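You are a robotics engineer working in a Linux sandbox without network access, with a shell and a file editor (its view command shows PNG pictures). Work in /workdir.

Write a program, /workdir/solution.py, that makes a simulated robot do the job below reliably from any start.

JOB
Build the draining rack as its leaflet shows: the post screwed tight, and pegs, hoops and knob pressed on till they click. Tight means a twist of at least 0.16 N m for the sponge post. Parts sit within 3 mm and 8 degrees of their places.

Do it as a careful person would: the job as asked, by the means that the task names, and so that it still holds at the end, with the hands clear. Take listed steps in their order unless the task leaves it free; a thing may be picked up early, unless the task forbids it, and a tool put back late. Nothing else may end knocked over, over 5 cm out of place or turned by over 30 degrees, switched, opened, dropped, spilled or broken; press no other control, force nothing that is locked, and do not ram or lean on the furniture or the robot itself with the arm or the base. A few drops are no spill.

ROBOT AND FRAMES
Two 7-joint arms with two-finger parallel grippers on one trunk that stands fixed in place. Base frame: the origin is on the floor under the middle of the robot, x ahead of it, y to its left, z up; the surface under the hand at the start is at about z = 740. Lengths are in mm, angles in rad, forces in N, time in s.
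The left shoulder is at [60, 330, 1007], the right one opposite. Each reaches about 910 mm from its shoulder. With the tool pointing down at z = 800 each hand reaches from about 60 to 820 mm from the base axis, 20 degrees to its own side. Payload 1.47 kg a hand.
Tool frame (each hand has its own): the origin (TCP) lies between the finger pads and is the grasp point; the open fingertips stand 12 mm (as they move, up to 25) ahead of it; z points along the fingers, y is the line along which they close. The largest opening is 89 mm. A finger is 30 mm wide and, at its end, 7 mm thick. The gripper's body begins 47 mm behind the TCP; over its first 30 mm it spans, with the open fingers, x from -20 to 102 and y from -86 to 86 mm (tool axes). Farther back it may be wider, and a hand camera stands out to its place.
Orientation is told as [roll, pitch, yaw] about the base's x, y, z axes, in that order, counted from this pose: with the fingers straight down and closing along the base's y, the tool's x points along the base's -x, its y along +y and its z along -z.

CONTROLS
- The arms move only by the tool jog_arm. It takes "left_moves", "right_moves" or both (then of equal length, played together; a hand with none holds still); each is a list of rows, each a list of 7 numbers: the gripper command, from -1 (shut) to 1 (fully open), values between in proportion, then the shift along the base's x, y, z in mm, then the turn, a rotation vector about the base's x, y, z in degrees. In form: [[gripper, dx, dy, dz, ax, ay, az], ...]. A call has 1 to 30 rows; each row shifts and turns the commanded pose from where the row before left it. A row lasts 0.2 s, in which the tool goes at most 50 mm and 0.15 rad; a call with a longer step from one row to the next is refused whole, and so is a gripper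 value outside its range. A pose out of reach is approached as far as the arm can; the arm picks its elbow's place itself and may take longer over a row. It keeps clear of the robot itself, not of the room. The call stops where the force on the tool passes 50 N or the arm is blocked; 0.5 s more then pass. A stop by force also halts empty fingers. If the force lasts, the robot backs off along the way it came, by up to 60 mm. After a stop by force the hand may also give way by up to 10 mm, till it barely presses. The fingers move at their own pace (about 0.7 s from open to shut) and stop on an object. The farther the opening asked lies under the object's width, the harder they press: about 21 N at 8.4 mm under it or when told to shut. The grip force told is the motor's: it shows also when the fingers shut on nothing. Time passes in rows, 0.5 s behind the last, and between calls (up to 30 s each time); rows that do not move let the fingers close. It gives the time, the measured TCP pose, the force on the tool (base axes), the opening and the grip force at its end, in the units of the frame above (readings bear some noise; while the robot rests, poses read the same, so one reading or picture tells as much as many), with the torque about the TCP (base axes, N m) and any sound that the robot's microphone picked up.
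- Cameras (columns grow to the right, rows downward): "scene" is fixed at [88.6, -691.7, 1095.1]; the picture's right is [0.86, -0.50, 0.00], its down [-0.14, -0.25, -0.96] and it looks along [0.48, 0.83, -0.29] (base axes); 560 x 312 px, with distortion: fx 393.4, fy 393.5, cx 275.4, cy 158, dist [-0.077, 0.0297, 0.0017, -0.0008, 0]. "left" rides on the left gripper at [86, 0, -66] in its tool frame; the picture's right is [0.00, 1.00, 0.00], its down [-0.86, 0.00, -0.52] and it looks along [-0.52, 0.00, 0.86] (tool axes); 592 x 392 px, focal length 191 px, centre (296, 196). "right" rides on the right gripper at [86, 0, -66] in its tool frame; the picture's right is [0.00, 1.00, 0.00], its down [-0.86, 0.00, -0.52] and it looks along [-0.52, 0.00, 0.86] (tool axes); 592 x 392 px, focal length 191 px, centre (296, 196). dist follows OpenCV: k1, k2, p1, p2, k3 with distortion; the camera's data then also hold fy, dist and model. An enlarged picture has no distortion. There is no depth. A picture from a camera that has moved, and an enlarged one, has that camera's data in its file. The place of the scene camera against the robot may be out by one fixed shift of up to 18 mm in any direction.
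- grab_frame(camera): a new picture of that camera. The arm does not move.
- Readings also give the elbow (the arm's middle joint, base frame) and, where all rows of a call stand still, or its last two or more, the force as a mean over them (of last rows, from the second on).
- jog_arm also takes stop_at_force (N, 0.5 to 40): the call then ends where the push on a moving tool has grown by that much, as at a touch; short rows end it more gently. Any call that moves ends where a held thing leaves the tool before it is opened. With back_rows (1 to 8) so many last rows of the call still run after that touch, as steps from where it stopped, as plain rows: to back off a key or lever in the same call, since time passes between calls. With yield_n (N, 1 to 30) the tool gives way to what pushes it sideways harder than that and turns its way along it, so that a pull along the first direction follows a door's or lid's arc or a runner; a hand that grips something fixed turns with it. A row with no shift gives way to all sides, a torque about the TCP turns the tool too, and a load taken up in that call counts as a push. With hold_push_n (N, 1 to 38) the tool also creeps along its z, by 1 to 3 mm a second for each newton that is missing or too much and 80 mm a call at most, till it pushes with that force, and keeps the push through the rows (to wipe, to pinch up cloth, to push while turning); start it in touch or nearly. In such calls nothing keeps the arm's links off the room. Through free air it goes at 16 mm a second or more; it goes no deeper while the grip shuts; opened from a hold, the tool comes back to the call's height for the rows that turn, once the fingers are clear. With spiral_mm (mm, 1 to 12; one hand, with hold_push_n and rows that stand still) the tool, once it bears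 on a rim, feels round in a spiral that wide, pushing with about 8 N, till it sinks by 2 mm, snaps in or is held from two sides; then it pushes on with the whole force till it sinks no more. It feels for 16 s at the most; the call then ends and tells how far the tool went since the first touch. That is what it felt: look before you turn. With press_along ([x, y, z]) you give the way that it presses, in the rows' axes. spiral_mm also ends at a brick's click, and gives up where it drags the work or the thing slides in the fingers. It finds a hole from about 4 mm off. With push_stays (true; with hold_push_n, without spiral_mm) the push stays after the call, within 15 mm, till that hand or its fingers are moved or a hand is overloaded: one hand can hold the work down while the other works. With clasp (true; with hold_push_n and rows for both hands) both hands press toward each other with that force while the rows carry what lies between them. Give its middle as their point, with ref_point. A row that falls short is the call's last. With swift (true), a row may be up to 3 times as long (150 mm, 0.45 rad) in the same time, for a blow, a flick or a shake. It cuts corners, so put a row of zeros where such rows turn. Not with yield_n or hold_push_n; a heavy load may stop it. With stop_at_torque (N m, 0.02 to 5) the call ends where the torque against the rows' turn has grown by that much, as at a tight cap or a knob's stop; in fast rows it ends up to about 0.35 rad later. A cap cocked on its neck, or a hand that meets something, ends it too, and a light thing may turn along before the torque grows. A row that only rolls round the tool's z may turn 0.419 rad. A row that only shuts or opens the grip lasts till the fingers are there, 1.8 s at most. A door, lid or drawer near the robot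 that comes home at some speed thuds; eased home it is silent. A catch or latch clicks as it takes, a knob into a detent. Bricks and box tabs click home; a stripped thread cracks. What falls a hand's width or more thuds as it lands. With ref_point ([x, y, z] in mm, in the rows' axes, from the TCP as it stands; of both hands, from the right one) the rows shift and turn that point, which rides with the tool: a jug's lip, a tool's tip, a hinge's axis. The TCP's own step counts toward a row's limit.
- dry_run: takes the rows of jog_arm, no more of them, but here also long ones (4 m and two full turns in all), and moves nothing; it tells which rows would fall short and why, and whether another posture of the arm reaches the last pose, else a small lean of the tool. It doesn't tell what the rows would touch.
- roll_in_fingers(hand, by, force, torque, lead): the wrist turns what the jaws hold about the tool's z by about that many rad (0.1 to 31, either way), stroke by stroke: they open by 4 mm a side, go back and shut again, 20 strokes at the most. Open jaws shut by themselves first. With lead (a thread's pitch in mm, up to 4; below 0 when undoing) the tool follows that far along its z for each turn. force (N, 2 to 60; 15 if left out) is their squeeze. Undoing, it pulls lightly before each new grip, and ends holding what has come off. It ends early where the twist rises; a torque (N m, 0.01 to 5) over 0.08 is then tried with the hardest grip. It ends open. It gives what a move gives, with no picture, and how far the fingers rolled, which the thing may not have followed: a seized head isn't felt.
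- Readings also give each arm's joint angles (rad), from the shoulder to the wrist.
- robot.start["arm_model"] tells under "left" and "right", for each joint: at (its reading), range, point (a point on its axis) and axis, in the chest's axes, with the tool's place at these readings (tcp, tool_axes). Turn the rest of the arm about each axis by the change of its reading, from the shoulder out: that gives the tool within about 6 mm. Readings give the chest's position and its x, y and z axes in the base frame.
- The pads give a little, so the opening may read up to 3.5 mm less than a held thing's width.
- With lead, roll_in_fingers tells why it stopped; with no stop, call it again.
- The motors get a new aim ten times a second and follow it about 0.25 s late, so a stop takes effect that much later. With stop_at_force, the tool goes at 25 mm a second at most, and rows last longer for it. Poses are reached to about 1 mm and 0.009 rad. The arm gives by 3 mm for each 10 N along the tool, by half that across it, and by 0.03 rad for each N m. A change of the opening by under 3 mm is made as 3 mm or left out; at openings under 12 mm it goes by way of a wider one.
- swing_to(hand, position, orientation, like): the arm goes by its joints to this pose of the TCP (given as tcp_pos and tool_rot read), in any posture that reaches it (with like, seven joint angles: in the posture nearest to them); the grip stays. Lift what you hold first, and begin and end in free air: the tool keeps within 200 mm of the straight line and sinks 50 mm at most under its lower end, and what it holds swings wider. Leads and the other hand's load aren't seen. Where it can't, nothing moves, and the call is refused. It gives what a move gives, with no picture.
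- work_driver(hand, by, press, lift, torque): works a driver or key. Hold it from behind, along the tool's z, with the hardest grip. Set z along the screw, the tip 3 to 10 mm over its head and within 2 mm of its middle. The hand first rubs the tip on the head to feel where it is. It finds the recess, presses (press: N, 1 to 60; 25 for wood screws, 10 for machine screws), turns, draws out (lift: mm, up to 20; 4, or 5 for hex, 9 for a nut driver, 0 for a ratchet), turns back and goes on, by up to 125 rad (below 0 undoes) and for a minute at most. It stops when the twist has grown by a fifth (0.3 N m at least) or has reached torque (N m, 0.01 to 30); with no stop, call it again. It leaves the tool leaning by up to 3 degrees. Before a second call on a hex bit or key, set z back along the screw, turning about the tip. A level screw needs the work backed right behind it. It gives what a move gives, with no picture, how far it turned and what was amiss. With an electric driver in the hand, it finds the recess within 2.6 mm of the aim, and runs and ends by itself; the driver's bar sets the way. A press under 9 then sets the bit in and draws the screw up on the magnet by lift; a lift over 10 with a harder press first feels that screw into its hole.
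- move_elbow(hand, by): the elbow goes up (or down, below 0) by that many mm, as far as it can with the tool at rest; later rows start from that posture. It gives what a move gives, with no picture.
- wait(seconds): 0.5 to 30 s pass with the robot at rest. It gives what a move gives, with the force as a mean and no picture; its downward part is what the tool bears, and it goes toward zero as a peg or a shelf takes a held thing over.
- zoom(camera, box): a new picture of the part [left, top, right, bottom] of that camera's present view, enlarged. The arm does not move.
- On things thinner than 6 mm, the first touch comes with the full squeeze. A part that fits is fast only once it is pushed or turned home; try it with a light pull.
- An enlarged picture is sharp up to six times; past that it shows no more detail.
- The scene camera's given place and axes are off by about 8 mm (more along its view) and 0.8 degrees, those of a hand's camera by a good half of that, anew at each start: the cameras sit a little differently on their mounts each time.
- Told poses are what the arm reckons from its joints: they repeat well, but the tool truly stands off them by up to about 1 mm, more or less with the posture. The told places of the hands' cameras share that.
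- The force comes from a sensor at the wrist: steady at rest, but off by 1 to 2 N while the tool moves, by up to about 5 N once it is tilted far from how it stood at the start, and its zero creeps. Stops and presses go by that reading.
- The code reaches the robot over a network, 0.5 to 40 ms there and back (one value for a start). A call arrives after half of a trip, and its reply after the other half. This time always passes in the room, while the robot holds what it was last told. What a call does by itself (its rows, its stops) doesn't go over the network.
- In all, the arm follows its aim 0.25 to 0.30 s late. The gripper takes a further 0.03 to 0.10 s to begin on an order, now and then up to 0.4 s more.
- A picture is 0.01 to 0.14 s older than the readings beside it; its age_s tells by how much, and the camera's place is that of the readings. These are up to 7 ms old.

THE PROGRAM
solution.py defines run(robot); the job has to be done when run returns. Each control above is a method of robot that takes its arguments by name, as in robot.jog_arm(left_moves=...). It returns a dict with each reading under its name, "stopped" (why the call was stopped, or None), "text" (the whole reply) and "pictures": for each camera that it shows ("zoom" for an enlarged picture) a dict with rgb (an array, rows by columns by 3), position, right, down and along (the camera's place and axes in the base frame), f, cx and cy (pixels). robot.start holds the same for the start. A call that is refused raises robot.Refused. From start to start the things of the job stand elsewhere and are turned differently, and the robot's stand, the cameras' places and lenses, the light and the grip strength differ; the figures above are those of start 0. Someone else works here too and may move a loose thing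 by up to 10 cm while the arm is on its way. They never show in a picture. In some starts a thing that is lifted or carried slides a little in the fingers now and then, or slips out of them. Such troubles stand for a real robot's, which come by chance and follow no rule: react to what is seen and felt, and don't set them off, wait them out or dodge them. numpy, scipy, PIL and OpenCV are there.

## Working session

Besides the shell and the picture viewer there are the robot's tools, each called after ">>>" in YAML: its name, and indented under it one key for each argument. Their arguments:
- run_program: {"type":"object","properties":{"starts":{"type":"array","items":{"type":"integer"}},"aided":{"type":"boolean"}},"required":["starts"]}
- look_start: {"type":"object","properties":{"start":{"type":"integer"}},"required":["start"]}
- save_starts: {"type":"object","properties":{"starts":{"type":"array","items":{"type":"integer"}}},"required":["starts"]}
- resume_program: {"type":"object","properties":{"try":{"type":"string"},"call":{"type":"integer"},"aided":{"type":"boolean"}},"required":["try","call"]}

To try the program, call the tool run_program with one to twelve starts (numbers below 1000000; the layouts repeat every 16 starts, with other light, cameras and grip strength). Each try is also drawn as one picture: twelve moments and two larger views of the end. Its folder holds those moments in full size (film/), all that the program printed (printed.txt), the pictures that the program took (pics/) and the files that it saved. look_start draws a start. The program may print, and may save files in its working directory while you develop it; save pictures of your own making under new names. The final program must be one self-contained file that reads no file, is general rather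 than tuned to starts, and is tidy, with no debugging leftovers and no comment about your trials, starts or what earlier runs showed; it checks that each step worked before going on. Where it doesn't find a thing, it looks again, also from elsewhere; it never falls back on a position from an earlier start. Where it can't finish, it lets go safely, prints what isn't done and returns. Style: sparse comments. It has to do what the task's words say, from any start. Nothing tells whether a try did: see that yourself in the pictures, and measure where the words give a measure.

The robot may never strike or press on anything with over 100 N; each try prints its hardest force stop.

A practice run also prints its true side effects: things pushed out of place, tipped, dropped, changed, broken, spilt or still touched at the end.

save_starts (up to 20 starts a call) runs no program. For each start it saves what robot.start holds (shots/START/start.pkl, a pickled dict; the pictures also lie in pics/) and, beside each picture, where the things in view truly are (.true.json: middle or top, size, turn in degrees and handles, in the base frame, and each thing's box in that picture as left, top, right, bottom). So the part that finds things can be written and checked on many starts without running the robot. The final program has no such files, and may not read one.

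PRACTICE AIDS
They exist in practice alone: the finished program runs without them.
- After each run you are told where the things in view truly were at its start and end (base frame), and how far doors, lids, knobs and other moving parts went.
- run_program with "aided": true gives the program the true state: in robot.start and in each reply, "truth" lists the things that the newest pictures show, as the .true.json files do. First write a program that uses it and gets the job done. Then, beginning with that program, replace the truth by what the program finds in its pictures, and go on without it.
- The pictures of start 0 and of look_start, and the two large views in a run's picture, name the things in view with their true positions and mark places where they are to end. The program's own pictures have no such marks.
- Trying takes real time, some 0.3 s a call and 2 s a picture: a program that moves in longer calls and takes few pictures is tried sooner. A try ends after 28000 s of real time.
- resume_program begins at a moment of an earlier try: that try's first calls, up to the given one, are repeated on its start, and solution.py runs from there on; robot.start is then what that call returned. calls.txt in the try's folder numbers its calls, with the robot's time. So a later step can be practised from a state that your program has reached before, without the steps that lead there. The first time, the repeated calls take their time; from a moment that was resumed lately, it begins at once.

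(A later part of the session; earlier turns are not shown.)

```bash
cd /workdir && cat src/b_shapes.py src/d_vision.py; cat dev/selfhit.py dev/srch.py
```

```text
# ---------------------------------------------------------------- shapes: lists of convex solids, each given by its corners

def lathe(bottom, top, radius, top_radius=None, x=0.0, y=0.0, sides=36):
    angles = np.arange(sides) * 2 * np.pi / sides
    ring = np.c_[np.cos(angles), np.sin(angles), np.zeros(sides)] * (1 + (np.pi / sides) ** 2 / 3)
    return np.vstack([ring * radius + (x, y, bottom), ring * (top_radius or radius) + (x, y, top)])


def box(xs, ys, zs):
    return np.array([(x, y, z) for x in xs for y in ys for z in zs], float)


def rod(start, end, radius):
    along = unit(np.subtract(end, start, dtype=float))
    across = unit(np.cross(along, X if abs(along[0]) < 0.9 else Y))
    pose = frame(np.array([across, np.cross(along, across), along]).T, start)
    return apply(pose, lathe(0, norm(np.subtract(end, start)), radius, sides=20))


def placed(pose, solids):
    return [apply(pose, solid) for solid in solids]


def fingertip(opening):
    return np.sqrt(55 ** 2 - (35.47 - (89 - opening) / 2) ** 2) - 30.04


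def finger_solids(opening):
    tip, inner = fingertip(opening) - 0.55, opening / 2 + 0.4
    pad = [(side * (12.85 + 2.7 * np.cos(a)), z + way * 2.7 * np.sin(a))
           for side in (-1, 1) for way, z in ((1, tip - 2.7), (-1, tip - 36.3)) for a in np.linspace(0, np.pi / 2, 4)]
    return ([np.array([(x, side * y, z) for x, z in pad for y in (inner, inner + 6.6)]) for side in (-1, 1)]
            + [box((-7.6, 7.6), (side * (inner + 2), side * (inner + 13.4)), (tip - 36, tip - 11)) for side in (-1, 1)])


def gripper_solids(opening):
    """The fingers, their links and, last, the body."""
    tip, inner = fingertip(opening), opening / 2
    links = [np.vstack([box((-18, 18), (side * (inner + 3), side * (inner + 25)), [tip - 42]),
                        box((-18, 18), (side * 15, side * (inner + 46)), (tip - 66, tip - 86))]) for side in (-1, 1)]
    return finger_solids(opening) + links + [np.vstack([box((-22, 22), (-51, 51), [-42]), box((-37, 37), (-51, 51), (-85, -150))])]


WRIST = [box((78, 106), (-14, 14), (-94, -62)), rod((92, 0, -78), (37, 0, -122), 8), box((-56, -33), (-20, 20), (-117, -80)),
         lathe(-290, -150, 46, sides=16)]

PEG_STUDS = [(x, 57) for x in (-118, -72, -26, 20)]
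HOOP_STUDS = [(x, -25) for x in (-118, -84, -50, -16)]
POST_STUD, RING = (94, 51), (94, -37)
FLOOR = 12.0
TRAY = box((-139, 139), (-81, 81), (0, 16))
STUD_TOPS = ([lathe(23.3, 23.4, 5, None, x, y, 24) for x, y in PEG_STUDS]
             + [lathe(21.9, 22, 4, None, x, y + side, 24) for x, y in HOOP_STUDS for side in (-35, 35)])
RING_TOP = [lathe(21.1, 21.2, 33.5, None, *RING, 60)]
RELIEF = ([box((-139, 139), (-81, 81), (0, FLOOR))] + STUD_TOPS + RING_TOP + [lathe(FLOOR, 26, 6, None, *POST_STUD)]
          + [box((side * 135, side * 139), (-81, 81), (0, 16)) for side in (-1, 1)]
          + [box((-139, 139), (side * 77, side * 81), (0, 16)) for side in (-1, 1)])
LEAFLET_LEAN = np.radians(29)


def hoop_solids():
    arch = [(0, 13.25 + 21.75 * np.cos(a), 52.85 + 21.75 * np.sin(a)) for a in np.linspace(0, np.pi / 2, 5)]
    line = [(0, 35, 15), *arch, *[(0, -y, z) for _, y, z in arch[::-1]], (0, -35, 15)]
    return ([lathe(0, 16.1, 9.5, y=y) for y in (-35, 35)] + [box((-5.9, 5.9), (-35, 35), (2, 13.8))]
            + [rod(a, b, 2.85) for a, b in zip(line, line[1:])])


def six_pins():
    return [lathe(8.3, 13.2, 2.7, None, 18.9 * np.cos(a), 18.9 * np.sin(a), 16) for a in np.arange(6) * np.pi / 3]


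def vanes(bottom, top):
    return [apply(turn(Z, angle), box((-23.6, 23.6), (-1, 1), (bottom, top))) for angle in (-45, 45)]


def mouth(height, radius):
    return [lathe(height, height + 0.1, radius)], height, 1.7


@dataclass(eq=False)
class Kind:
    """A kind of part. Its frame lies in the middle of its underside, z up as it is fitted."""
    name: str
    colour: str
    solids: list
    tilts: tuple            # how it can rest on the table: degrees about its y axis, the usual way first
    folds: int = 0          # how many turns about z look alike; 0 if it is round
    marks: list = None      # details that show its turn
    ends: tuple = None      # what tells its ends apart: details, the height of their end and the contrast that shows them
    faces: tuple = ()       # flat faces that shine

    @property
    def height(self):
        return np.vstack(self.solids)[:, 2].max()

    @property
    def overturn(self):
        return shift(z=self.height) @ turn(Y, 180)

    def rest(self, tilt):
        corners = apply(turn(Y, tilt), np.vstack(self.solids))
        return shift(-(corners[:, 0].min() + corners[:, 0].max()) / 2, 0, TABLE - corners[:, 2].min()) @ turn(Y, tilt)

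    def turns(self, tilt, step):
        if tilt % 180:
            return np.arange(0, 360, step)
        return np.arange(0, 360 / self.folds, step) if self.folds else np.zeros(1)


BASE = Kind("base", "grey", [TRAY], (0,), 2)
PEG = Kind("cup peg", "green", [lathe(0, 15.4, 13.2), lathe(15.4, 70, 7.3, 5.9), lathe(70, 81.2, 4)], (96.1, 0))
TIP = Kind("peg tip", "red", [lathe(0, 14.6, 9.2), lathe(14.6, 18.5, 9.2, 6.9)], (0, 90, 180), ends=mouth(0, 4.4))
HOOP = Kind("plate hoop", "blue", hoop_solids(), (0, 95.6), 2)
POST = Kind("sponge post", "steel", [lathe(0, 17, 14.9), lathe(17, 50, 8.9), lathe(50, 91, 6.4), lathe(91, 111.5, 3.9)],
            (96.9, 0), faces=(lathe(16.7, 16.8, 14.9), lathe(91, 91.1, 5.35), lathe(112, 112.1, 2.7)))
DISH = Kind("sponge dish", "orange", [lathe(0, 15, 30, sides=60)], (0, 90, 180), ends=mouth(15, 27))
HANGER = Kind("brush hanger", "yellow", [lathe(0, 8.3, 23.3, sides=60), *six_pins()], (0, 90, 180), 6, six_pins(), (six_pins(), 13.2, 2.4))
KNOB = Kind("knob", "black", [lathe(0, 19.3, 10.4)], (0, 90, 180), ends=mouth(0, 4.2))
BEAKER = Kind("cutlery beaker", "blue", [lathe(0, 79.3, 29, 28.8, sides=60)], (0, 90, 180), ends=mouth(79.3, 26.5))
DIVIDER = Kind("cutlery divider", "green", [lathe(0, 4.6, 24.7, sides=60), *vanes(4.6, 74.5), lathe(74.5, 96.2, 7.7)],
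               (0, 95.7), 4, vanes(73.5, 74.5))
LEAFLET = Kind("leaflet", "white", [box((z * np.tan(LEAFLET_LEAN) - 4, 190), (-212, 212), (0, z + 12)) for z in range(0, 250, 12)], (0,))
KIT = {BEAKER: 1, DIVIDER: 1, HOOP: 4, PEG: 4, TIP: 4, DISH: 1, HANGER: 1, KNOB: 1, POST: 1}


@dataclass(eq=False)
class Seat:
    """A part's place on the base."""
    kind: Kind
    pose: np.ndarray
    entry: float            # how far above its place the part meets the rack
    click: bool = False


STEPS = ([Seat(PEG, shift(x, y, FLOOR), 11.5, True) for x, y in PEG_STUDS]
         + [Seat(TIP, shift(x, y, 83), 11) for x, y in PEG_STUDS]
         + [Seat(HOOP, shift(x, y, FLOOR), 10, True) for x, y in HOOP_STUDS]
         + [Seat(POST, shift(*POST_STUD, FLOOR), 12), Seat(DISH, shift(*POST_STUD, 62), 62),
            Seat(HANGER, shift(*POST_STUD, 104), 20), Seat(KNOB, shift(*POST_STUD, 113), 11, True),
            Seat(BEAKER, shift(*RING, FLOOR), 9.2), Seat(DIVIDER, shift(*RING, 16) @ turn(Z, 45), 76)])


@dataclass(eq=False)
class Part:
    kind: Kind
    pose: np.ndarray
    askew: bool = False     # it leans on something, so it may lie anyhow

    @property
    def astray(self):
        """Whether it lies anywhere but flat on the bare table."""
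        return self.askew or np.vstack(self.solids)[:, 2].min() > TABLE + 3

    @property
    def solids(self):
        return placed(self.pose, self.kind.solids)

    @property
    def middle(self):
        corners = np.vstack(self.solids)
        return (corners.min(0) + corners.max(0)) / 2


# ---------------------------------------------------------------- pictures

EDGE_WEIGHTS = {"green": (-1, 1, 0), "red": (1, -1, 0), "orange": (1, -0.5, -0.5), "yellow": (0.5, 0.5, -1), "blue": (-1, 0, 1),
                "grey": (-0.3, -0.4, -0.2), "black": (-0.3, -0.4, -0.2), "white": (0.3, 0.4, 0.2)}
HUES = {"red": (1.2, -0.17), "orange": (0.58, -0.6), "yellow": (0.12, -0.8), "green": (-0.46, -0.8), "blue": (-0.33, 0.5)}


def ramp(value, zero, one):
    return np.clip((value - zero) / (one - zero), 0, 1)


class View:
    """A picture from a hand's camera."""

    def __init__(self, arm, picture):
        self.arm, self.rgb = arm, picture["rgb"]
        self.f, self.centre = picture["f"], np.array([picture["cx"], picture["cy"]]) - 0.5
        u, _, v = np.linalg.svd(np.array([picture["right"], picture["down"], picture["along"]]).T)
        self.told = frame(u @ v, picture["position"])
        self.opening = arm.opening
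        self.smooth = cv2.GaussianBlur(self.rgb.astype(np.float32), (0, 0), 0.7)

    @property
    def pose(self):
        return self.arm.stand @ self.told @ self.arm.mount

    @property
    def tool(self):
        return self.arm.stand @ self.told @ inv(LENS)

    def pixels(self, points):
        return points[..., :2] / np.maximum(points[..., 2:], 5) * self.f + self.centre

    def project(self, points):
        return self.pixels(apply(inv(self.pose), points))

    def contains(self, pixels, border=3):
        return ((pixels > border) & (pixels < np.array(self.rgb.shape[1::-1]) - 1 - border)).all(-1)

    def cover(self, solids, grow=0):
        """The pixels that these solids cover."""
        mask, to_camera = np.zeros(self.rgb.shape[:2], np.uint8), inv(self.pose)
        for solid in solids:
            corners = apply(to_camera, solid)
            if corners[:, 2].max() > 5:
                cv2.fillConvexPoly(mask, cv2.convexHull(np.round(self.pixels(corners) * 8).astype(np.int32)), 1, shift=3)
        return cv2.dilate(mask, disc(grow))

    def hand(self, body=True):
        return self.cover(placed(self.tool, gripper_solids(self.opening)[:None if body else -1]), 2 + self.f / 100)

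    @lru_cache(12)
    def shows(self, colour):
        """How much each pixel looks like this colour, from 0 to 1; "thing" is whatever is not table, floor or wall."""
        rgb = self.smooth / np.float32(self.arm.white) + 0.03
        light, chroma = rgb.mean(2), np.log(rgb[..., ::2] / rgb[..., 1:2])
        depth = norm(chroma, axis=2)

        def hue(nominal, tolerance):
            return ramp(angle_between(unit(chroma), unit(np.array(nominal))), tolerance + 10, tolerance)

        if colour in HUES:
            return hue(HUES[colour], 25 if colour == "blue" else 10) * ramp(depth / norm(HUES[colour]), 0.2, 0.5)
        if colour == "grey":
            return ramp(light, 0.8, 0.68) * ramp(depth, 0.5, 0.3)
        ground = cv2.medianBlur(np.uint8(np.clip(light * 150, 0, 255)), 2 * int(self.f / (8 if colour == "black" else 20)) + 1) / 150
        if colour == "black":
            return ramp(light, 0.65, 0.45) * ramp(depth, 0.5, 0.3) * ramp(light / (ground + 0.01), 0.98, 0.78)
        grain = ramp(cv2.GaussianBlur(abs(light - ground) / (ground + 0.05), (0, 0), self.f / 160), 0.02, 0.08)
        if colour == "steel":
            return grain * ramp(cv2.dilate(depth, disc(2)), 0.35, 0.22) * ramp(cv2.GaussianBlur(light, (0, 0), 2), 0.5, 0.65)
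        return np.maximum(ramp(light, 0.6, 0.45), np.maximum(grain, ramp(depth, 0.2, 0.35)) * (1 - hue((0.5, -0.85), 15) * ramp(depth, 0.1, 0.2)))


def disc(radius):
    return cv2.getStructuringElement(cv2.MORPH_ELLIPSE, (2 * int(radius) + 1,) * 2)


def sample(image, pixels):
    pixels = np.float32(pixels).reshape(len(pixels), -1, 2)
    return cv2.remap(image, pixels[..., 0], pixels[..., 1], cv2.INTER_LINEAR, borderMode=cv2.BORDER_REPLICATE)


class Outline:
    """The outline of some solids in one view. place(x) gives their pose for the parameters x of a fit."""

    def __init__(self, view, solids, colour, place, hidden=None, error=0.15):
        self.view, self.solids, self.place, self.error = view, solids, place, error
        self.hidden = view.hand() if hidden is None else hidden
        self.image = view.smooth @ np.float32(EDGE_WEIGHTS[colour]) if colour in EDGE_WEIGHTS else view.smooth

    def to_camera(self, x):
        return inv(self.view.pose) @ self.place(x)

    def trace(self, x):
        """Points on the visible outline, their pixels and the outward normals there."""
        view, to_camera = self.view, self.to_camera(x)
        self.scale = view.f / max(apply(to_camera, np.mean([s.mean(0) for s in self.solids], 0))[2], 50)
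        points, normals, union = [], [], np.zeros(view.rgb.shape[:2], np.uint8)
        for solid in self.solids:
            pixels = view.pixels(apply(to_camera, solid))
            order = cv2.convexHull(np.float32(pixels), returnPoints=False)[:, 0]
            cv2.fillConvexPoly(union, np.round(pixels[order] * 8).astype(np.int32), 1, shift=3)
            order = np.r_[order, order[0]]
            sides = np.diff(pixels[order], axis=0)
            length = np.r_[0, np.cumsum(norm(sides, axis=1))]
            at = np.linspace(0, length[-1], int(np.clip(length[-1] / max(2, self.scale), 6, 300)), endpoint=False) + 1e-3
            points.append(np.stack([np.interp(at, length, column) for column in solid[order].T], 1))
            normals.append(unit(sides[np.searchsorted(length[:-1], at) - 1][:, ::-1] * (1, -1)))
        points, normals = np.vstack(points), np.vstack(normals)
        pixels = view.pixels(apply(to_camera, points))
        seen = (view.contains(pixels) & (sample(union, np.round(pixels + 1.6 * normals))[:, 0] == 0)
                & (sample(self.hidden, np.round(pixels))[:, 0] == 0))
        return points[seen], pixels[seen], normals[seen]

    def match(self, x, reach):
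        """Looks for an edge within reach (mm) of each outline point."""
        self.points, pixels, self.normals = self.trace(x)
        self.edges, self.strength = pixels, np.zeros(len(pixels))
        if not len(pixels):
            return
        reach = max(2, round(reach * self.scale))
        steps = np.arange(-reach - 1, reach + 1.1, 0.5)
        values = sample(self.image, pixels[:, None] + self.normals[:, None] * steps[:, None])
        drop, steps = values[:, :-4] - values[:, 4:], steps[2:-2]
        if drop.ndim == 3:
            drop = norm(drop, axis=2) / 2
        best = np.argmax(drop * np.exp(-0.5 * (steps / reach) ** 2), 1).clip(1, len(steps) - 2)
        before, self.strength, after = (drop[np.arange(len(best)), best + k] for k in (-1, 0, 1))
        peak = np.clip(0.5 * (before - after) / np.minimum(before - 2 * self.strength + after, -1e-6), -1, 1)
        self.edges = pixels + self.normals * (steps[best] + 0.5 * peak)[:, None]

    def misfit(self, x):
        pixels = self.view.pixels(apply(self.to_camera(x), self.points))
        return ((pixels - self.edges) * self.normals).sum(1) / self.scale

    def agrees(self, x):
        return (self.strength > 5) & (abs(self.misfit(x)) < max(0.5, 0.8 / self.scale))


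def fit(outlines, spread, reaches=(4, 2, 1), start=0.0):
    """Parameters, each expected within its spread of zero, that lay the outlines on edges; and the share that lies on one."""
    spread = np.array(spread, float)
    x = start / np.maximum(spread, 1e-9)
    for reach in reaches:
        for outline in outlines:
            outline.match(x * spread, reach)

        def misfit(x):
            return np.concatenate([outline.misfit(x * spread) for outline in outlines])

        trust = np.concatenate([np.clip(o.strength / 10 - 0.3, 0, 1) / (len(o.points) + 15) / o.error ** 2 for o in outlines])
        now = misfit(x)
        slope = np.array([misfit(x + 0.01 * e) - now if e @ spread else 0 * now for e in np.eye(len(x))]).T / 0.01
        step = np.zeros(len(x))
        for width in reach / np.array([1, 2, 3, 4, 4, 4]):
            weight = trust / (1 + ((now + slope @ step) / width) ** 2) ** 2
            step = -np.linalg.solve(slope.T * weight @ slope + np.eye(len(x)), slope.T @ (weight * now) + x)
        x = x + step
    agree = np.concatenate([outline.agrees(x * spread) for outline in outlines])
    return x * spread, agree.sum() / (len(agree) + 4)


exec(open('/workdir/dev/env.py').read())
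def depth(points,solids):
    return max((-(points@ConvexHull(s).equations[:,:3].T+ConvexHull(s).equations[:,3]).max(1)).max() for s in solids)
for kind,grips in GRIPS.items():
    P=skin(kind.solids,1.5); bad=[]
    for k,g in enumerate(grips):
        lean=angle_between(g.pose[:3,2],-Z); hand=gripper_solids(min(g.gap,89))+WRIST
        if g.skew:
            poses=alike(kind,kind.rest(kind.tilts[0])); T=g.on(poses); i=np.argmin(abs(T[:,2,1])+ (T[:,2,2]>0)*9); pose,tool=poses[i],T[i]
        else: pose,tool=np.eye(4),g.pose
        d=max(depth(apply(inv(tool@shift(z=-b))@pose,P),hand) for b in (0,7,15))
        if d>-2: bad.append('%d:%.0f%s/s%d/w%.0f=%.1f'%(k,lean,'+' if g.pose[2,0]>-.01 else '-',g.skew,g.width,d))
    print(kind.name,len(grips),bad)
"""srch.py RUNS [from to] [kind]: all the searches' pictures again"""
exec(open('/workdir/dev/env.py').read())
import os,itertools
ims=[]
for d in sorted(sum([glob.glob(f'/workdir/runs/{r}*') for r in sys.argv[1].split(',')],[])):
    c0,c1=(int(sys.argv[2]),int(sys.argv[3])) if len(sys.argv)>3 else (0,1e9)
    V=load_views(os.path.basename(d),c0,c1,lambda e:'search' in e['stack']); SS=pickles(d+'/states.pkl'); i=0
    while i<len(V)-2:
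        sur='survey' in V[i].stack; vs=V[i:i+(12 if sur else 3)]; i+=len(vs); st=vs[0].state; j=fake_job(st); kind=KINDS[st['lost'][0]]
        if len(sys.argv)>4 and sys.argv[4] not in kind.name: continue
        clutter=cv2.imdecode(SS[0]['clutter'],0); ground=Terrain(clutter,j.fixtures()); lost=Part(kind,st['lost'][1])
        A=np.zeros((3,3)); b=np.zeros(3)
        for v in vs:
            u=unit(v.pose[:3,:3]@np.r_[(np.array(v.rgb.shape[1::-1])/2-v.centre)/v.f,1]); M=np.eye(3)-np.outer(u,u); A+=M; b+=M@v.pose[:3,3]
        mid=np.linalg.solve(A,b)[:2]; t=time.time(); close=vs[0].f>200
        lo,hi=np.add(j.bounds,[[-100],[100]]) if sur else (mid-60,mid+60) if close else (lost.middle[:2]-190,lost.middle[:2]+190)
        C=candidates(lost,vs,lo,hi,j.things()[1:],ground); tried=[]
        for s,p in C:
            if not any(near(p,q.pose,40,181) for _,q in tried): tried.append((s,p))
        T=true(vs[-1],kind.name)
        print(os.path.basename(d)[4:],st['call'],kind.name.split()[-1],'SUR' if sur else 'close' if close else 'local','%.0fs'%(time.time()-t),' '.join('%.2f(%d,%d,%d;%d)%s'%(s,*p.middle[:2],p.middle[2]-740,round(p.pose[2,2]*10),'/'*p.askew) for s,p in tried[:1 if close else 4]),'T',*[np.int32(t['centre']) for t in T if len(T)==1],flush=True)
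        if close: ims.append(show_parts(vs[0],[C[0][1]],1,30))
pickle.dump(ims,open('/tmp/ims.pkl','wb'))
```

```bash
cd /workdir && cat dev/hooks.py | head -80; ls runs | tail -30; grep -h "skew" runs/02[5-9]*/log.txt runs/03*/log.txt | head -20
```

```text
# ---- dev hooks
import pickle as _pk, time as _time, traceback as _tb, sys as _sys
np.set_printoptions(precision=1, suppress=True, linewidth=200)
_log = open('log.txt', 'w'); _n = [0]; _J = [None]; _print = print
def L(*a):
    _print(f"[{_n[0]} {_J[0].arms[0].readings['t']:.0f}]", *a, file=_log, flush=True)
def print(*a):
    L('PRINT', *a)
    if str(a[0]).startswith(('The rack', 'Stopped', 'While')): _print(f"[{_n[0]}]", *[str(x)[:70] for x in a])
def _wrap(cls, name, before=None, after=None):
    f = getattr(cls, name)
    def g(self, *a, **k):
        if before: before(self, *a, **k)
        r = f(self, *a, **k)
        if after: after(self, r, *a, **k)
        return r
    setattr(cls, name, g)
def _state(j):
    return dict(base=j.base, leaflet=j.leaflet and j.leaflet.pose, loose=[(p.kind.name, p.pose) for p in j.loose], astray=[p.askew for p in j.loose],
                fitted=[STEPS.index(s) for s in j.fitted], fast=[STEPS.index(s) for s in j.fast], lost=j.lost and (j.lost.kind.name, j.lost.pose),
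                hold=j.hold, area=j.area, bounds=j.bounds, busy=j.busy and j.busy.side,
                move=j.move and (j.move.part.kind.name, dict(j.move.grip.__dict__)), call=_n[0],
                arms={a.side: dict(stand=a.stand, mount=a.mount, drift=a.drift, white=a.white, asked=a.asked, home=a.home) for a in j.arms},
                readings={k: v for k, v in j.arms[0].readings.items() if k not in ('pictures', 'text', 'truth', 'arm_model')})
def _called(arm, r, name, **k):
    _n[0] += 1
    if 'pictures' in r and name in ('zoom', 'grab_frame'):
        p = dict(list(r['pictures'].values())[0]); p['rgb'] = cv2.imencode('.png', p['rgb'])[1]
        f = _sys._getframe(); st = []
        while f: st.append(f.f_code.co_name); f = f.f_back
        with open('views.pkl', 'ab') as o: _pk.dump(dict(pic=p, side=arm.side, state=_state(_J[0]), stack=[s for s in st if s not in ('g', '_called', 'call', 'look')], truth=r.get('truth')), o)
    elif name == 'dry_run':
        if 'short' in r['text']: L('   DRY', len(k[arm.side + '_moves']), r['text'][26:][-170:])
    elif name == 'swing_to': L('   SWING', arm.read('joint angles'))
    elif name == 'move_elbow': L('   ELBOW', arm.read('elbow'), arm.read('joint angles'))
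    else:
        s = arm.side; opts = {a[:9]: b for a, b in k.items() if not a.endswith('moves') and a != 'press_along'}
        if name != 'wait' and opts and opts != {'stop_at_f': 7} or r.get('stopped') or r.get('heard'):
            L('   ', s[0], len(k.get(s + '_moves', ())), *[f'{a}={b}' for a, b in opts.items()], arm.pose[:3, 3], 'F', arm.read('contact_force'), 'w', arm.opening, (r.get('stopped') or '')[:170].replace('the force on the tool changed by as much as was asked', 'TOUCH').replace('stopped in ', '').split('; the commanded')[0], r.get('heard') or '')
_wrap(Arm, 'call', after=_called)
_wrap(Arm, 'twist', after=lambda a, r, p: L('    twist %.3f' % r, 'roll %.2f' % a.roll))
_wrap(Arm, 'grip', after=lambda a, r, w: L('    grip %.0f' % w, a.opening, a.read('finger_force'), a.pose[:3, 3], a.read('contact_force')))
_wrap(Job, '__init__', after=lambda j, r, robot: _J.__setitem__(0, j))
def _move(j, m, *a):
    if not m: return L('NO MOVE')
    g = m.grip
    L('MOVE', m.part.kind.name, m.part.middle, m.arm.side, 'lean %.0f%s skew %d' % (angle_between(g.pose[:3, 2], -Z), '+' if g.pose[2, 0] > -.01 else '-', g.skew), 'cost %.1f' % m.cost, 'final' if m.final else 'IMPROVISED' if m.goal is None else m.goal[:3, 3])
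_wrap(Job, 'choose', after=_move)
_wrap(Job, 'clearing', after=lambda j, m, *a: L('  CLEARING', m and m.part.kind.name, m and m.goal is not None and m.goal[:3, 3]))
_wrap(Planner, 'stroke', after=lambda p, r, *a: L('  stroke', r and (r[0].side, r[1][:3, 3], r[1][:3, 2], r[2])))
_wrap(Job, 'find_rack', after=lambda j, r: L('  base', j.base[:3, 3], np.degrees(np.arctan2(j.base[1, 0], j.base[0, 0])).round(1)))
def _dump(j, seat):
    with open('states.pkl', 'ab') as o: _pk.dump(dict(_state(j), step=STEPS.index(seat), clutter=cv2.imencode('.png', j.clutter)[1], model={a.side: (a.zero, a.limits, a.pivots, a.axes, a.tool, a.lens['f']) for a in j.arms}), o)
_seat = [None]
def _step(j, seat):
    _seat[0] = seat; L('STEP', STEPS.index(seat), seat.kind.name)
_wrap(Job, 'do', before=_step)
for _name in ('survey', 'search', 'find_rack', 'put_down', 'set_aside', 'insert', 'press', 'screw', 'tighten', 'draw', 'make_room'):
    _wrap(Job, _name, before=lambda j, *a, _name=_name, **k: L(' ' + _name))
for _name in ('fill', 'search', 'sits'):
    _wrap(Job, _name, before=lambda j, *a: _dump(j, _seat[0]))
_wrap(Job, 'get_bearings', after=lambda j, r: L('stock', j.base[:2, 3], [(p.kind.name.split()[-1], *p.middle[:2].round().astype(int).tolist()) for p in j.loose]))
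_wrap(Job, 'search', after=lambda j, r: print('found', j.found.kind.name, j.found.middle, j.found.pose[:3, 2] * 10, j.found.astray, j.found.askew))
_wrap(Job, 'sits', after=lambda j, r, seat: r or print('NOT SITTING', seat.kind.name))
_cand = candidates
def candidates(*a):
    r = _cand(*a); L('  candidates', [('%.2f' % s, p.middle.round().tolist(), (p.pose[:3, 2] * 10).round().tolist(), int(p.askew)) for s, p in r[:4]]); return r
_fit = fit; _last = []
def fit(outlines, spread, reaches=(4, 2, 1), start=0.0):
    x, q = _fit(outlines, spread, reaches, start); f = _sys._getframe(1); who = f.f_code.co_name
    if who == 'refine': who = f.f_back.f_code.co_name
    if who == 'sight_load': _last.append(q)
    elif who.startswith(('sight', 'sits', 'peek')): L('  ', who, 'q %.2f' % q, 'n', sum(len(o.points) for o in outlines), np.where(np.array(spread) < .3, np.degrees(x), x)[np.array(spread) > 0])
    return x, q
_sl = Job.sight_load
def _sight_load(j, view):
    h = j.hold; _last.clear(); r = _sl(j, view); c = j.move.grip.centre; d = inv(h @ c) @ j.hold @ c
    L('   sight_load q %.2f/%.2f' % (_last[0], max(_last)), d[:3, 3], np.degrees(Rotation.from_matrix(d[:3, :3]).as_rotvec())); return r
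022_start17
022_start18
022_start20
023_start17
024_start32
024_start33
024_start34
024_start35
025_start36
025_start37
025_start39
025_start40
026_start37
027_start39
028_start38
028_start41
028_start42
028_start43
029_start44
029_start45
029_start46
029_start47
030_start55
030_start58
030_start59
030_start63
031_start48
031_start49
031_start50
031_start51
[19 18] MOVE cup peg [450.3 168.6 754. ] left lean 65+ skew 0 cost 3.8 final
[58 57] MOVE cup peg [563.5 314.9 754. ] left lean 65+ skew 0 cost 4.0 final
[101 91] MOVE cup peg [494.  443.2 754. ] left lean 65+ skew 0 cost 3.5 final
[140 123] MOVE cup peg [545.1 397.4 754. ] left lean 110+ skew 0 cost 5.7 [503.8 426.2 754.8]
[158 142] MOVE cup peg [529.1 400.9 754. ] left lean 65+ skew 0 cost 3.2 final
[197 173] MOVE peg tip [541.2 127.9 749.2] left lean 15+ skew 0 cost 3.0 final
[228 198] MOVE peg tip [538.3 184.  749.2] left lean 15+ skew 0 cost 3.0 final
[259 221] MOVE peg tip [490.9 297.4 749.2] left lean 15+ skew 0 cost 3.1 final
[290 245] MOVE peg tip [477.1 334.3 749.2] left lean 15+ skew 0 cost 3.0 final
[330 277] MOVE plate hoop [703.8 327.2 778.7] left lean 0+ skew 0 cost 2.0 final
[366 303] MOVE plate hoop [709.4 262.4 778.7] left lean 0+ skew 0 cost 2.9 final
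[402 330] MOVE plate hoop [725.8 369.6 778.7] left lean 0+ skew 0 cost 2.9 final
[438 359] MOVE plate hoop [587.1 229.5 778.7] left lean 0+ skew 0 cost 2.9 final
[492 403] MOVE sponge post [ 711.4 -231.5  756.1] right lean 65+ skew 0 cost 6.5 [492. 166. 740.]
[497 412] MOVE sponge post [ 711.5 -238.9  756.1] right lean 65+ skew 0 cost 6.0 [492. 166. 740.]
[517 433] MOVE sponge post [492.  166.  795.8] right lean 0+ skew 0 cost 2.9 final
[611 551] MOVE sponge dish [478.2  36.1 747.5] left lean 45+ skew 0 cost 3.0 final
[643 580] MOVE brush hanger [ 500.4 -114.5  746.6] left lean 30+ skew 0 cost 2.3 final
[681 609] MOVE knob [ 561.9 -262.9  749.6] right lean 15+ skew 0 cost 2.7 final
[695 623] MOVE knob [ 561.4 -263.1  749.6] right lean 30+ skew 0 cost 2.7 final
```

```bash
cd /workdir && cat src/c_arm.py src/f_terrain.py; cat dev/drop.py; cat dev/sm.py
```

```text
# ---------------------------------------------------------------- the arms

ROW_SHIFT, ROW_TURN, ROW_ROLL = 46.0, 0.14, 0.4
FOLDED, STRETCH = 230.0, 647.0      # from the shoulder to the wrist
LENS = frame(np.array([[0, 1, 0], [-0.85574, 0, -0.5174], [-0.5174, 0, 0.85574]]).T, (86, 0, -66))


def duration(change):
    """How many rows a change of position, lean and twist takes."""
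    return np.maximum(norm(change[..., :3], axis=-1) / ROW_SHIFT, 1.1 * norm(change[..., 3:], axis=-1) / ROW_TURN)


def paced(way, slowness=1.0):
    """Poses along a way, one row apart."""
    way = np.array(way)
    clock = np.r_[0, np.cumsum(duration(np.diff(way, axis=0)) * slowness + 1e-6)]
    ticks = np.linspace(0, clock[-1], int(clock[-1] + 0.98) + 1)
    return join(np.stack([np.interp(ticks, clock, column) for column in way.T], 1))


class Arm:
    def __init__(self, robot, readings, side):
        self.robot, self.readings, self.side = robot, readings, side
        self.outward = 1 if side == "left" else -1
        model = robot.start["arm_model"][side]
        chest = frame(np.array(readings["chest axes"]).T, readings["chest position"])
        self.zero, self.limits = np.array(model["at"]), np.array(model["range"])
        self.pivots = apply(chest, np.array(model["point"]))
        self.axes = unit(np.array(model["axis"]) @ chest[:3, :3].T)
        self.tool = chest @ frame(np.array(model["tool_axes"]).T, model["tcp"])
        self.asked = 89.0
        self.lens = robot.start["pictures"][side]
        self.stand, self.mount, self.drift = np.eye(4), np.eye(4), np.eye(4)
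        self.white = np.full(3, 200.0)
        self.idle = np.zeros(3)         # the force that was read before the last touch
        self.heard = ""
        self.home = None                # the joint angles that it first rested at

    def read(self, name):
        return np.array(self.readings[f"{self.side}_{name}"], float)

    @property
    def told(self):
        return frame(Rotation.from_euler("xyz", self.read("tool_rot")).as_matrix() @ DOWN, self.read("tcp_pos"))

    @property
    def pose(self):
        told = self.told
        return self.stand @ frame(self.drift[:3, :3] @ told[:3, :3], self.drift[:3, 3] + told[:3, 3])

    @property
    def opening(self):
        return float(self.read("grip_width"))

    @property
    def roll(self):
        return self.read("joint angles")[6] * self.outward

    @property
    def contorted(self):
        joints = self.read("joint angles")
        return joints[5] < 0 or abs(joints[[0, 2, 4]]).max() > 2.2

    def wrist(self, poses):
        flange, along = apply(poses, -247 * Z), poses[..., :3, 2]
        inward = self.pivots[0] - flange
        return flange + 76 * unit(inward - along * np.sum(inward * along, -1, keepdims=True))

    def forward(self, joints):
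        """Tool pose, joint axes and joint places for a batch of joint angles."""
        chain, axes, pivots = np.tile(np.eye(4), (len(joints), 1, 1)), [], []
        for axis, pivot, angle in zip(self.axes, self.pivots, (joints - self.zero).T):
            axes.append(chain[:, :3, :3] @ axis)
            pivots.append(apply(chain, pivot))
            rotation = spin(np.outer(angle, axis))
            chain = chain @ frame(rotation, pivot - rotation @ pivot)
        return chain @ self.tool, np.stack(axes, 1), np.stack(pivots, 1)

    def follow(self, paths, joints):
        """For a batch of paths: the joint angles at the end, the least room (rad) left to a joint's limit, and the wrist's way."""
        joints = np.broadcast_to(joints, (len(paths), 7)).copy()
        room, wrists = np.full(len(paths), np.inf), []
        for step in range(paths.shape[1]):
            goal = paths[:, step]
            for _ in range(3):
                pose, axes, pivots = self.forward(joints)
                error = np.hstack([(goal - pose)[:, :3, 3] / 300, turn_between(pose, goal)])
                jacobian = np.dstack([np.cross(axes, pose[:, None, :3, 3] - pivots) / 300, axes])
                gain = jacobian.transpose(0, 2, 1) @ jacobian + 1e-3 * np.eye(6)
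                joints += np.clip((jacobian @ np.linalg.solve(gain, error[..., None]))[..., 0], -0.5, 0.5)
            left = np.minimum(joints - self.limits[:, 0], self.limits[:, 1] - joints).min(1)
            span = norm(pivots[:, 4] - pivots[:, 0], axis=1)
            left = np.minimum(left, np.minimum((STRETCH - span) / 60, (span - FOLDED) / 200))
            room = np.minimum(room, np.where(norm(error, axis=1) > 0.02, -1, left))
            wrists.append(pivots[:, 4])
        return joints, room, np.stack(wrists, 1)

    def course(self, goals):
        """Where the tool is and its change to some goal poses, twisting the way round that the last joint allows."""
        start = split(self.pose)
        change = split(goals) - start
        bearings = [np.arctan2(*(apply(pose, -150 * Z) - self.pivots[0])[..., 1::-1].T) for pose in (self.pose, goals)]
        roll = self.roll + bearings[0] - bearings[1]
        change[..., 5] = wrap(roll + change[..., 5]) - roll
        return start, change

    def strain(self, goals, terrain, least=0.08):
        """A cost for coming down on each goal from above; infinite where the joints or the wrist have no room."""
        start, change = self.course(shift(z=110) @ goals)
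        paths = join(start + change[:, None] * np.linspace(0, 1, 9)[1:, None])
        joints = self.follow(paths[:, :-1], self.read("joint angles"))[0]
        _, room, wrists = self.follow(np.stack([paths[:, -1], shift(z=55) @ goals, goals], 1), joints)
        over = -terrain.depth(wrists, "wrist")
        cost = 3 * np.maximum(0.4 - room, 0) + 0.06 * abs(change[:, 5]) + ramp(over, 75, 52)
        return np.where((room > least) & (over > 52), cost, np.inf)

    def line(self, goal, rows=1):
        start, change = self.course(goal)
        return join(start + change * np.linspace(0, 1, max(rows, int(duration(change)) + 1) + 1)[:, None])

    def rows(self, path):
        if len(path) < 2:
            return []
        steps = np.hstack([np.diff(path[:, :3, 3], axis=0), np.degrees(turn_between(path[:-1], path[1:]))])
        return [[self.asked / 44.5 - 1, *step] for step in steps.tolist()]

    def rolls(self, to):
        """Rows that only roll the wrist, until its last joint stands at this angle."""
        count = int(abs(to - self.roll) / ROW_ROLL) + 1
        return self.rows(self.pose @ turn(Z, np.degrees(np.linspace(0, self.roll - to, count + 1))))

    def call(self, name, **arguments):
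        try:
            reply = getattr(self.robot, name)(**arguments)
        except self.robot.Refused as refusal:
            raise Trouble(f"{name} was refused: {refusal}") from None
        self.readings.update(reply)
        self.heard += str(reply.get("heard") or "")
        return reply

    def jog(self, rows, **options):
        """Plays rows and tells why they were stopped, if they were."""
        for first in range(0, len(rows), 30):
            stopped = self.call("jog_arm", **{f"{self.side}_moves": rows[first:first + 30]}, **options)["stopped"]
            if stopped:
                return stopped
        return None

    def reaches(self, path):
        """Whether the arm would get to the end of a path, if need be after lifting its elbow."""
        rows = self.rows(path[np.unique(np.linspace(0, len(path) - 1, 25).round().astype(int))])

        def falls_short():
            return bool(rows) and f" {len(rows)} (" in self.call("dry_run", **{f"{self.side}_moves": rows})["text"]

        if not falls_short():
            return True
        self.call("move_elbow", hand=self.side, by=300)
        return not falls_short()

    def move(self, goal, rows=1, **options):
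        return self.jog(self.rows(self.line(goal, rows)), **options)

    def rest(self):
        """Brings the joints back to their resting posture, with the tool where it is."""
        joints = self.read("joint angles")
        if self.home is None:
            self.home = joints
        if abs(joints - self.home).max() > 0.9:
            with suppress(Trouble):
                self.call("swing_to", hand=self.side, position=self.read("tcp_pos").tolist(),
                          orientation=self.read("tool_rot").tolist(), like=self.home.tolist())

    def grip(self, opening):
        self.asked = float(np.clip(opening, 0, 89))
        self.move(self.pose)

    def lower(self, by, force, step=2.0):
        """Goes straight down until the push has grown by this force; tells whether it has."""
        goal, self.idle = shift(z=-by) @ self.pose, self.read("contact_force")
        touched = self.move(goal, int(by / step) + 1, stop_at_force=force)
        short = (self.pose - goal)[2, 3]
        if not touched and short > 3:       # the arm's aim now lies below the tool
            self.move(shift(z=short) @ self.pose)
        return bool(touched)

    def bear(self, force, depth):
        """Pushes down step by step, giving way to the sides, up to a force, a depth or a click; then eases off."""
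        start, sent, self.heard = self.pose, np.zeros(6), ""
        for _ in range(int(force + depth) // 2 + 4):
            excess = self.read("contact_force") - self.idle - (force + 1) * Z
            if self.heard or excess[2] > -1 or (start - self.pose)[2, 3] > depth:
                break
            step = np.r_[np.clip(excess * (0.35, 0.35, 0.8), -2.5, 2.5), np.degrees(turn_between(self.pose, start))]
            if self.jog([[self.asked / 44.5 - 1, *step.tolist()]]):
                return
            sent += step
        gone = np.r_[(self.pose - start)[:3, 3], np.degrees(turn_between(start, self.pose))]
        self.jog([[self.asked / 44.5 - 1, *((gone - sent) / 2).tolist()]] * 2)

    def twist(self, point):
        """The torque (N m) that the hand feels about the upright line through a point."""
        self.call("wait", seconds=0.5)
        return self.read("ft_torque")[2] + np.cross(self.pose[:3, 3] - point, self.read("contact_force"))[2] / 1000

    def look(self, points=None, margin=0):
        """A picture from this hand; given some points, an enlarged one of them and of what lies within a margin of them."""
        if points is None:
            view = View(self, self.call("grab_frame", camera=self.side)["pictures"][self.side])
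        else:
            seen, size = apply(inv(self.pose @ LENS @ self.mount), points), np.array(self.lens["rgb"].shape[1::-1])
            scale = self.lens["f"] / np.maximum(seen[:, 2:], 40)
            low, high = ((seen[:, :2] - margin) * scale).min(0), ((seen[:, :2] + margin) * scale).max(0)
            half = size / 2 * np.clip(((high - low) / size).max(), 0.3, 1)
            centre = np.clip((low + high + size) / 2, half, size - half)
            view = View(self, self.call("zoom", camera=self.side, box=np.r_[centre - half, centre + half].tolist())["pictures"]["zoom"])
        tool, told = view.told @ inv(LENS), self.told
        self.drift = frame(tool[:3, :3] @ told[:3, :3].T, (tool - told)[:3, 3])
        return view


def move_both(arms, goals):
    count = max(len(arm.line(goal)) - 1 for arm, goal in zip(arms, goals))
    rows = {f"{arm.side}_moves": arm.rows(arm.line(goal, count)) for arm, goal in zip(arms, goals)}
    for first in range(0, count, 30):
        if arms[0].call("jog_arm", **{name: moves[first:first + 30] for name, moves in rows.items()})["stopped"]:
            return


# ---------------------------------------------------------------- what is in the way

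MAP_LOW, MAP_HIGH, MAP_STEP = np.array([200.0, -760.0]), np.array([1000.0, 760.0]), 2.0
MARGINS = (2, 5, 9, 15, 22)


def clutter_map(views, parts, front):
    """Heights of the things that are no part of the job: the space that no view shows to be empty."""
    solids = [solid for part in parts for solid in part.solids]
    filled, weight = volume(views, "thing", MAP_LOW, MAP_HIGH, 32, [view.hand() | view.cover(solids, 3) for view in views])
    full = np.uint8((filled > 0.8) & (weight > 1.5))
    layer, heights = cv2.morphologyEx(full[:5].min(0), cv2.MORPH_OPEN, np.ones((4, 4), np.uint8)), np.zeros_like(full[0])
    for level, cells in enumerate(full):
        layer = cv2.morphologyEx(cells, cv2.MORPH_OPEN, np.ones((3, 3), np.uint8)) & cv2.dilate(layer, disc(1))
        heights[layer > 0] = (level + 1) * CELL
    heights = cv2.resize(heights, None, fx=CELL / MAP_STEP, fy=CELL / MAP_STEP, interpolation=cv2.INTER_NEAREST)
    heights[:max(0, int((front - MAP_LOW[0]) / MAP_STEP))] = 0
    return heights * (Terrain(0 * heights, parts).grown[15] == 0)


def skin(solids, spacing):
    """Points spread over the faces of some solids."""
    points = []
    for solid in solids:
        for corners in solid[ConvexHull(solid).simplices]:
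            count = int(norm(corners - corners[[1, 2, 0]], axis=1).max() / spacing * 1.5) + 1
            i, j = np.triu_indices(count + 1)
            points.append(np.c_[i, j - i, count - j] @ corners / count)
    points = np.vstack(points)
    points = points[np.argsort(-norm(points - points.mean(0), axis=1))]
    return points[np.unique(np.round(points / spacing), axis=0, return_index=True)[1]]


@lru_cache(None)
def hand_skin(*openings):
    """Points on the fingers and on the rest of the hand, at these openings."""
    return (skin([s for opening in openings for s in finger_solids(opening)], 4),
            skin(gripper_solids(max(openings))[4:] + WRIST, 11))


class Terrain:
    """A map of heights above the table."""

    def __init__(self, clutter, parts):
        solids = [solid for part in parts for solid in (placed(part.pose, RELIEF) if part.kind is BASE else part.solids)]
        top = np.zeros_like(clutter)
        for solid in sorted(solids, key=lambda s: s[:, 2].max()):
            corners = np.int32(np.round((solid[:, :2] - MAP_LOW)[:, ::-1] / MAP_STEP * 8))
            cv2.fillConvexPoly(top, cv2.convexHull(corners), int(np.clip(round(solid[:, 2].max() - TABLE), 0, 255)), shift=3)
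        self.top = np.maximum(top, clutter)
        self.grown = {margin: cv2.dilate(self.top, disc(margin / MAP_STEP)) for margin in (0, *MARGINS)}
        self.grown["wrist"] = cv2.dilate(self.grown[22], np.ones((43, 43), np.uint8))

    def cells(self, points):
        cells = np.int32((points[..., :2] - MAP_LOW) / MAP_STEP + 0.5).clip(0, np.array(self.top.shape) - 1)
        return cells[..., 0], cells[..., 1]

    def depth(self, points, margin):
        """How far the deepest point lies under the top of whatever is within the margin of it."""
        return (self.grown[margin][self.cells(points)] + (TABLE - points[..., 2])).max(-1)

    def room(self, points, level):
        """How far each point is from whatever rises above a level, up to a hand's width."""
        return np.minimum(cv2.distanceTransform(np.uint8(self.top < level - TABLE), cv2.DIST_L2, 3)[self.cells(points)] * MAP_STEP, 80)

    def crowding(self, arm, poses, openings):
        """A cost for each tool pose that grows as the room around the hand shrinks; infinite if it would touch."""
        cost = np.where(self.depth(arm.wrist(poses)[:, None], "wrist") < -52, 0, np.inf)
        for near, wide, price, step in ((2, 5, np.inf, 12), *zip(MARGINS, MARGINS[1:], (np.inf, 2.0, 0.6, 0.25), (1,) * 4)):
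            free = np.isfinite(cost)
            fingers, body = (apply(poses[free], points[::step]) for points in hand_skin(*openings))
            cost[free] += np.where((self.depth(fingers, near) > -0.5) | (self.depth(body, wide) > -near - 2), price, 0)
        return cost

    def free_spots(self, area, near, count, avoid=()):
        """Places within the hull of some points that have room around them and are far from some others, the best first."""
        inside = cv2.fillConvexPoly(np.zeros_like(self.top), cv2.convexHull(np.int32((area - MAP_LOW)[:, ::-1] / MAP_STEP)), 1)
        room = cv2.distanceTransform(np.uint8(self.top == 0) & cv2.dilate(inside, disc(20)), cv2.DIST_L2, 3) * MAP_STEP
        places = np.moveaxis(np.indices(room.shape), 0, -1) * MAP_STEP + MAP_LOW
        for spot in avoid:
            room = np.minimum(room, np.maximum(norm(places - spot[:2], axis=2) / 2.5, 1))
        score = np.minimum(room, 80) - 0.05 * norm(places - near, axis=2)
        spots = []
        for _ in range(count):
            spots.append(places[np.unravel_index(score.argmax(), score.shape)])
            score[norm(places - spots[-1], axis=2) < 90] = -np.inf
        return spots


# ---- dev: lets go of parts on purpose, to practise the recovery
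_dice = np.random.default_rng(); _dropped = set(); _jog2 = Arm.jog
def _dropping(arm, rows, **k):
    j = _J[0]; seat = _seat[0]
    if j.hold is not None and j.move.final and len(rows) > 7 and not k and seat not in _dropped and _sys._getframe(1).f_code.co_name == 'travel':
        _dropped.add(seat)
        if _dice.random() < (0.4 if STEPS.index(seat) < 12 else 0.8):
            at = int(len(rows) * _dice.uniform(0.55, 1.0)); L('PRINT DROP')
            rows = [list(r) for r in rows] + [[-1, 0, 0, 0, 0, 0, 0] for _ in range(9)]
            for r in rows[max(at - 2, 0):at + 2]: r[0] = min(arm.opening + 14, 89) / 44.5 - 1
    return _jog2(arm, rows, **k)
Arm.jog = _dropping
_do = Job.do
_t00 = _time.time()
_rise = Job.rise
def _rise_cap(j):
    if _time.time() - _t00 > 3300 and _sys._getframe(1).f_code.co_name == 'do': raise RuntimeError('CAP')
    _rise(j)
Job.rise = _rise_cap
def _do_on(j, seat):
    try: _do(j, seat)
    except Trouble as t:
        print('Stopped', t); j.let_go(); j.lost = None; j.loose = [p for p in j.loose if not p.astray]
Job.do = _do_on
"""sm.py RUN...: one line for each step"""
import sys,glob,re
for pat in sys.argv[1:]:
  for d in sorted(glob.glob(f'/workdir/runs/{pat}*')):
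    out=[]; 
    for l in open(d+'/log.txt'):
        m=re.match(r'\[(\d+) \d+\] (.*)',l)
        if not m: continue
        c,t=m[1],m[2].strip()
        if t.startswith('STEP'): out.append(f'| {t.split()[1]}@{c}')
        elif t.startswith('MOVE'): x=re.search(r'(left|right) lean (\S+) skew (\S+)',t); out.append(x[1][0]+('I' if 'IMPRO' in t else x[2]+('s' if x[3]!='0' else '')+('' if 'final' in t else '>')))
        elif t.startswith('bear 8'): out.append('.')
        elif t.startswith('bear') and 'snap' not in t and 'click' not in t: out.append('NOCLICK')
        elif t.startswith('TILT'):
            a=[float(v) for v in t[t.rindex('[')+1:-1].split()]; n=(a[0]**2+a[1]**2)**.5
            if n>1.5: out.append('T%.1f'%n)
        elif t.startswith('PRINT found'):
            v=[float(x) for x in re.findall(r'-?\d+\.?\d*',t)]; out.append('F(%.0f,%.0f,%.0f;%.0f)%s'%(v[0],v[1],v[2]-740,v[5],'/' if t.endswith('True') else '^' if 'True' in t else ''))
        elif t.startswith('PRINT DROP'): out.append('DROP')
        elif t.startswith('PRINT'):
            for k,w in (('slipped','slip'),('nowhere','nowhere'),('met some','met'),('not shut','noshut'),('caught','caught'),('within reach','noreach'),('not go onto','noseat'),('get through','nothru'),('no room','noroom'),('Stopped','STOP'),('NOT SIT','notsit'),('base is not','nobase')):
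                if k in t: out.append('!'+w+('@'+c if w!='slip' else '')); break
            else: out.append('!'+t.split(': ')[-1][-28:].replace(' ','_'))
        elif t in('press','tighten','survey','draw'): out.append(t)
        elif t.startswith('CLEARING'): out.append('C:'+t.split('[')[0].replace('False','').split()[-1])
        elif t=='make_room': out.append('room')
        elif t.startswith('ELBOW'): out.append('E')
    s=' '.join(out).replace(' .','.').replace('DROP !slip','DROP'); s=re.sub(r'(?<!\S)(\S+)( \1)+(?!\S)',r'\1*',s); s=re.sub(r'\.{5,}',lambda m:'.%d'%len(m[0]),s); print(d.split('/')[-1],s)
```

```bash
cd /workdir && grep "MOVE" runs/0[12]*/log.txt runs/03*/log.txt | grep "skew" | grep -v "skew 0" | cut -c1-150 | tail -40; echo; cat runs/0[12]*/log.txt runs/03*/log.txt | grep -c "MOVE"
```

```text
runs/018_start16/log.txt:[100 193] MOVE cup peg [837.3 268.3 754.4] left lean 55- skew 22 cost 7.3 [480.3  76.3 755.5]
runs/022_start16/log.txt:[141 137] MOVE cup peg [838.3 267.6 754. ] left lean 55+ skew 22 cost 7.5 [452.  48. 740.]
runs/024_start32/log.txt:[158 162] MOVE cup peg [837.7 268.8 754. ] left lean 55- skew 22 cost 7.3 [480.2  74.2 754.8]
runs/028_start38/log.txt:[129 124] MOVE cup peg [516.  341.6 754. ] left lean 135+ skew 22 cost 6.9 [445.8  97.8 754.8]
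runs/028_start38/log.txt:[636 569] MOVE sponge post [ 376.1 -165.2  756.1] left lean 65+ skew -22 cost 7.0 [ 420. -104.  740.]
runs/028_start41/log.txt:[81 102] MOVE cup peg [385.8 232.  754. ] left lean 120- skew -22 cost 9.6 [406.  325.9 754.8]
runs/028_start42/log.txt:[184 196] MOVE cup peg [653.6 190.8 760.5] left lean 70- skew 22 cost 7.1 [ 534.  -205.9  754.8]
runs/028_start43/log.txt:[764 708] MOVE sponge post [ 646.9 -291.2  756.1] right lean 65+ skew 22 cost 7.1 [492.  82. 740.]
runs/029_start44/log.txt:[183 195] MOVE cup peg [815.6 164.5 754. ] left lean 55+ skew -45 cost 8.4 [ 450. -192.  740.]
runs/029_start45/log.txt:[470 438] MOVE sponge post [ 671.3 -344.1  756.1] right lean 65+ skew 22 cost 7.1 [514. -12. 740.]
runs/030_start55/log.txt:[515 496] MOVE sponge post [583.9 -45.8 756.1] left lean 45- skew 45 cost 9.2 [574.  80. 740.]
runs/030_start59/log.txt:[556 502] MOVE sponge post [ 648.3 -292.2  756.1] right lean 65+ skew 22 cost 6.6 [492.  80. 740.]
runs/030_start63/log.txt:[511 459] MOVE sponge post [ 905.6 -306.9  756.1] right lean 140+ skew -22 cost 9.5 [494.  -40.7 757.3]
runs/031_start48/log.txt:[236 240] MOVE cup peg [838.4 264.8 754. ] left lean 55+ skew 22 cost 7.5 [ 476. -106.  740.]
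runs/031_start48/log.txt:[814 782] MOVE sponge post [644.2 -44.8 767.1] right lean 140+ skew 45 cost 11.3 [553.3 226.  757.3]
runs/031_start48/log.txt:[819 799] MOVE sponge post [644.3 -44.3 767.1] left lean 140+ skew 22 cost 10.4 [460.  108.7 757.3]
runs/031_start48/log.txt:[831 815] MOVE sponge post [645.4 -45.1 767.1] right lean 140+ skew 22 cost 10.6 [479.3 173.3 757.3]
runs/031_start48/log.txt:[843 832] MOVE sponge post [645.  -46.7 767.1] left lean 140+ skew 45 cost 11.0 [460.  108.7 757.3]
runs/031_start48/log.txt:[854 846] MOVE sponge post [646.2 -46.  767.1] left lean 120+ skew 45 cost 11.1 [479.3 173.3 757.3]
runs/031_start48/log.txt:[863 854] MOVE sponge post [646.6 -45.5 767.1] left lean 140+ skew 22 cost 12.3 [479.3 173.3 757.3]
runs/031_start48/log.txt:[875 864] MOVE sponge post [648.4 -44.1 767.1] left lean 120- skew 45 cost 11.4 [556.7 250.7 757.3]
runs/031_start48/log.txt:[887 878] MOVE sponge post [648.7 -45.6 767.1] right lean 120+ skew 45 cost 11.4 [463.3 212.  757.3]

1248
```

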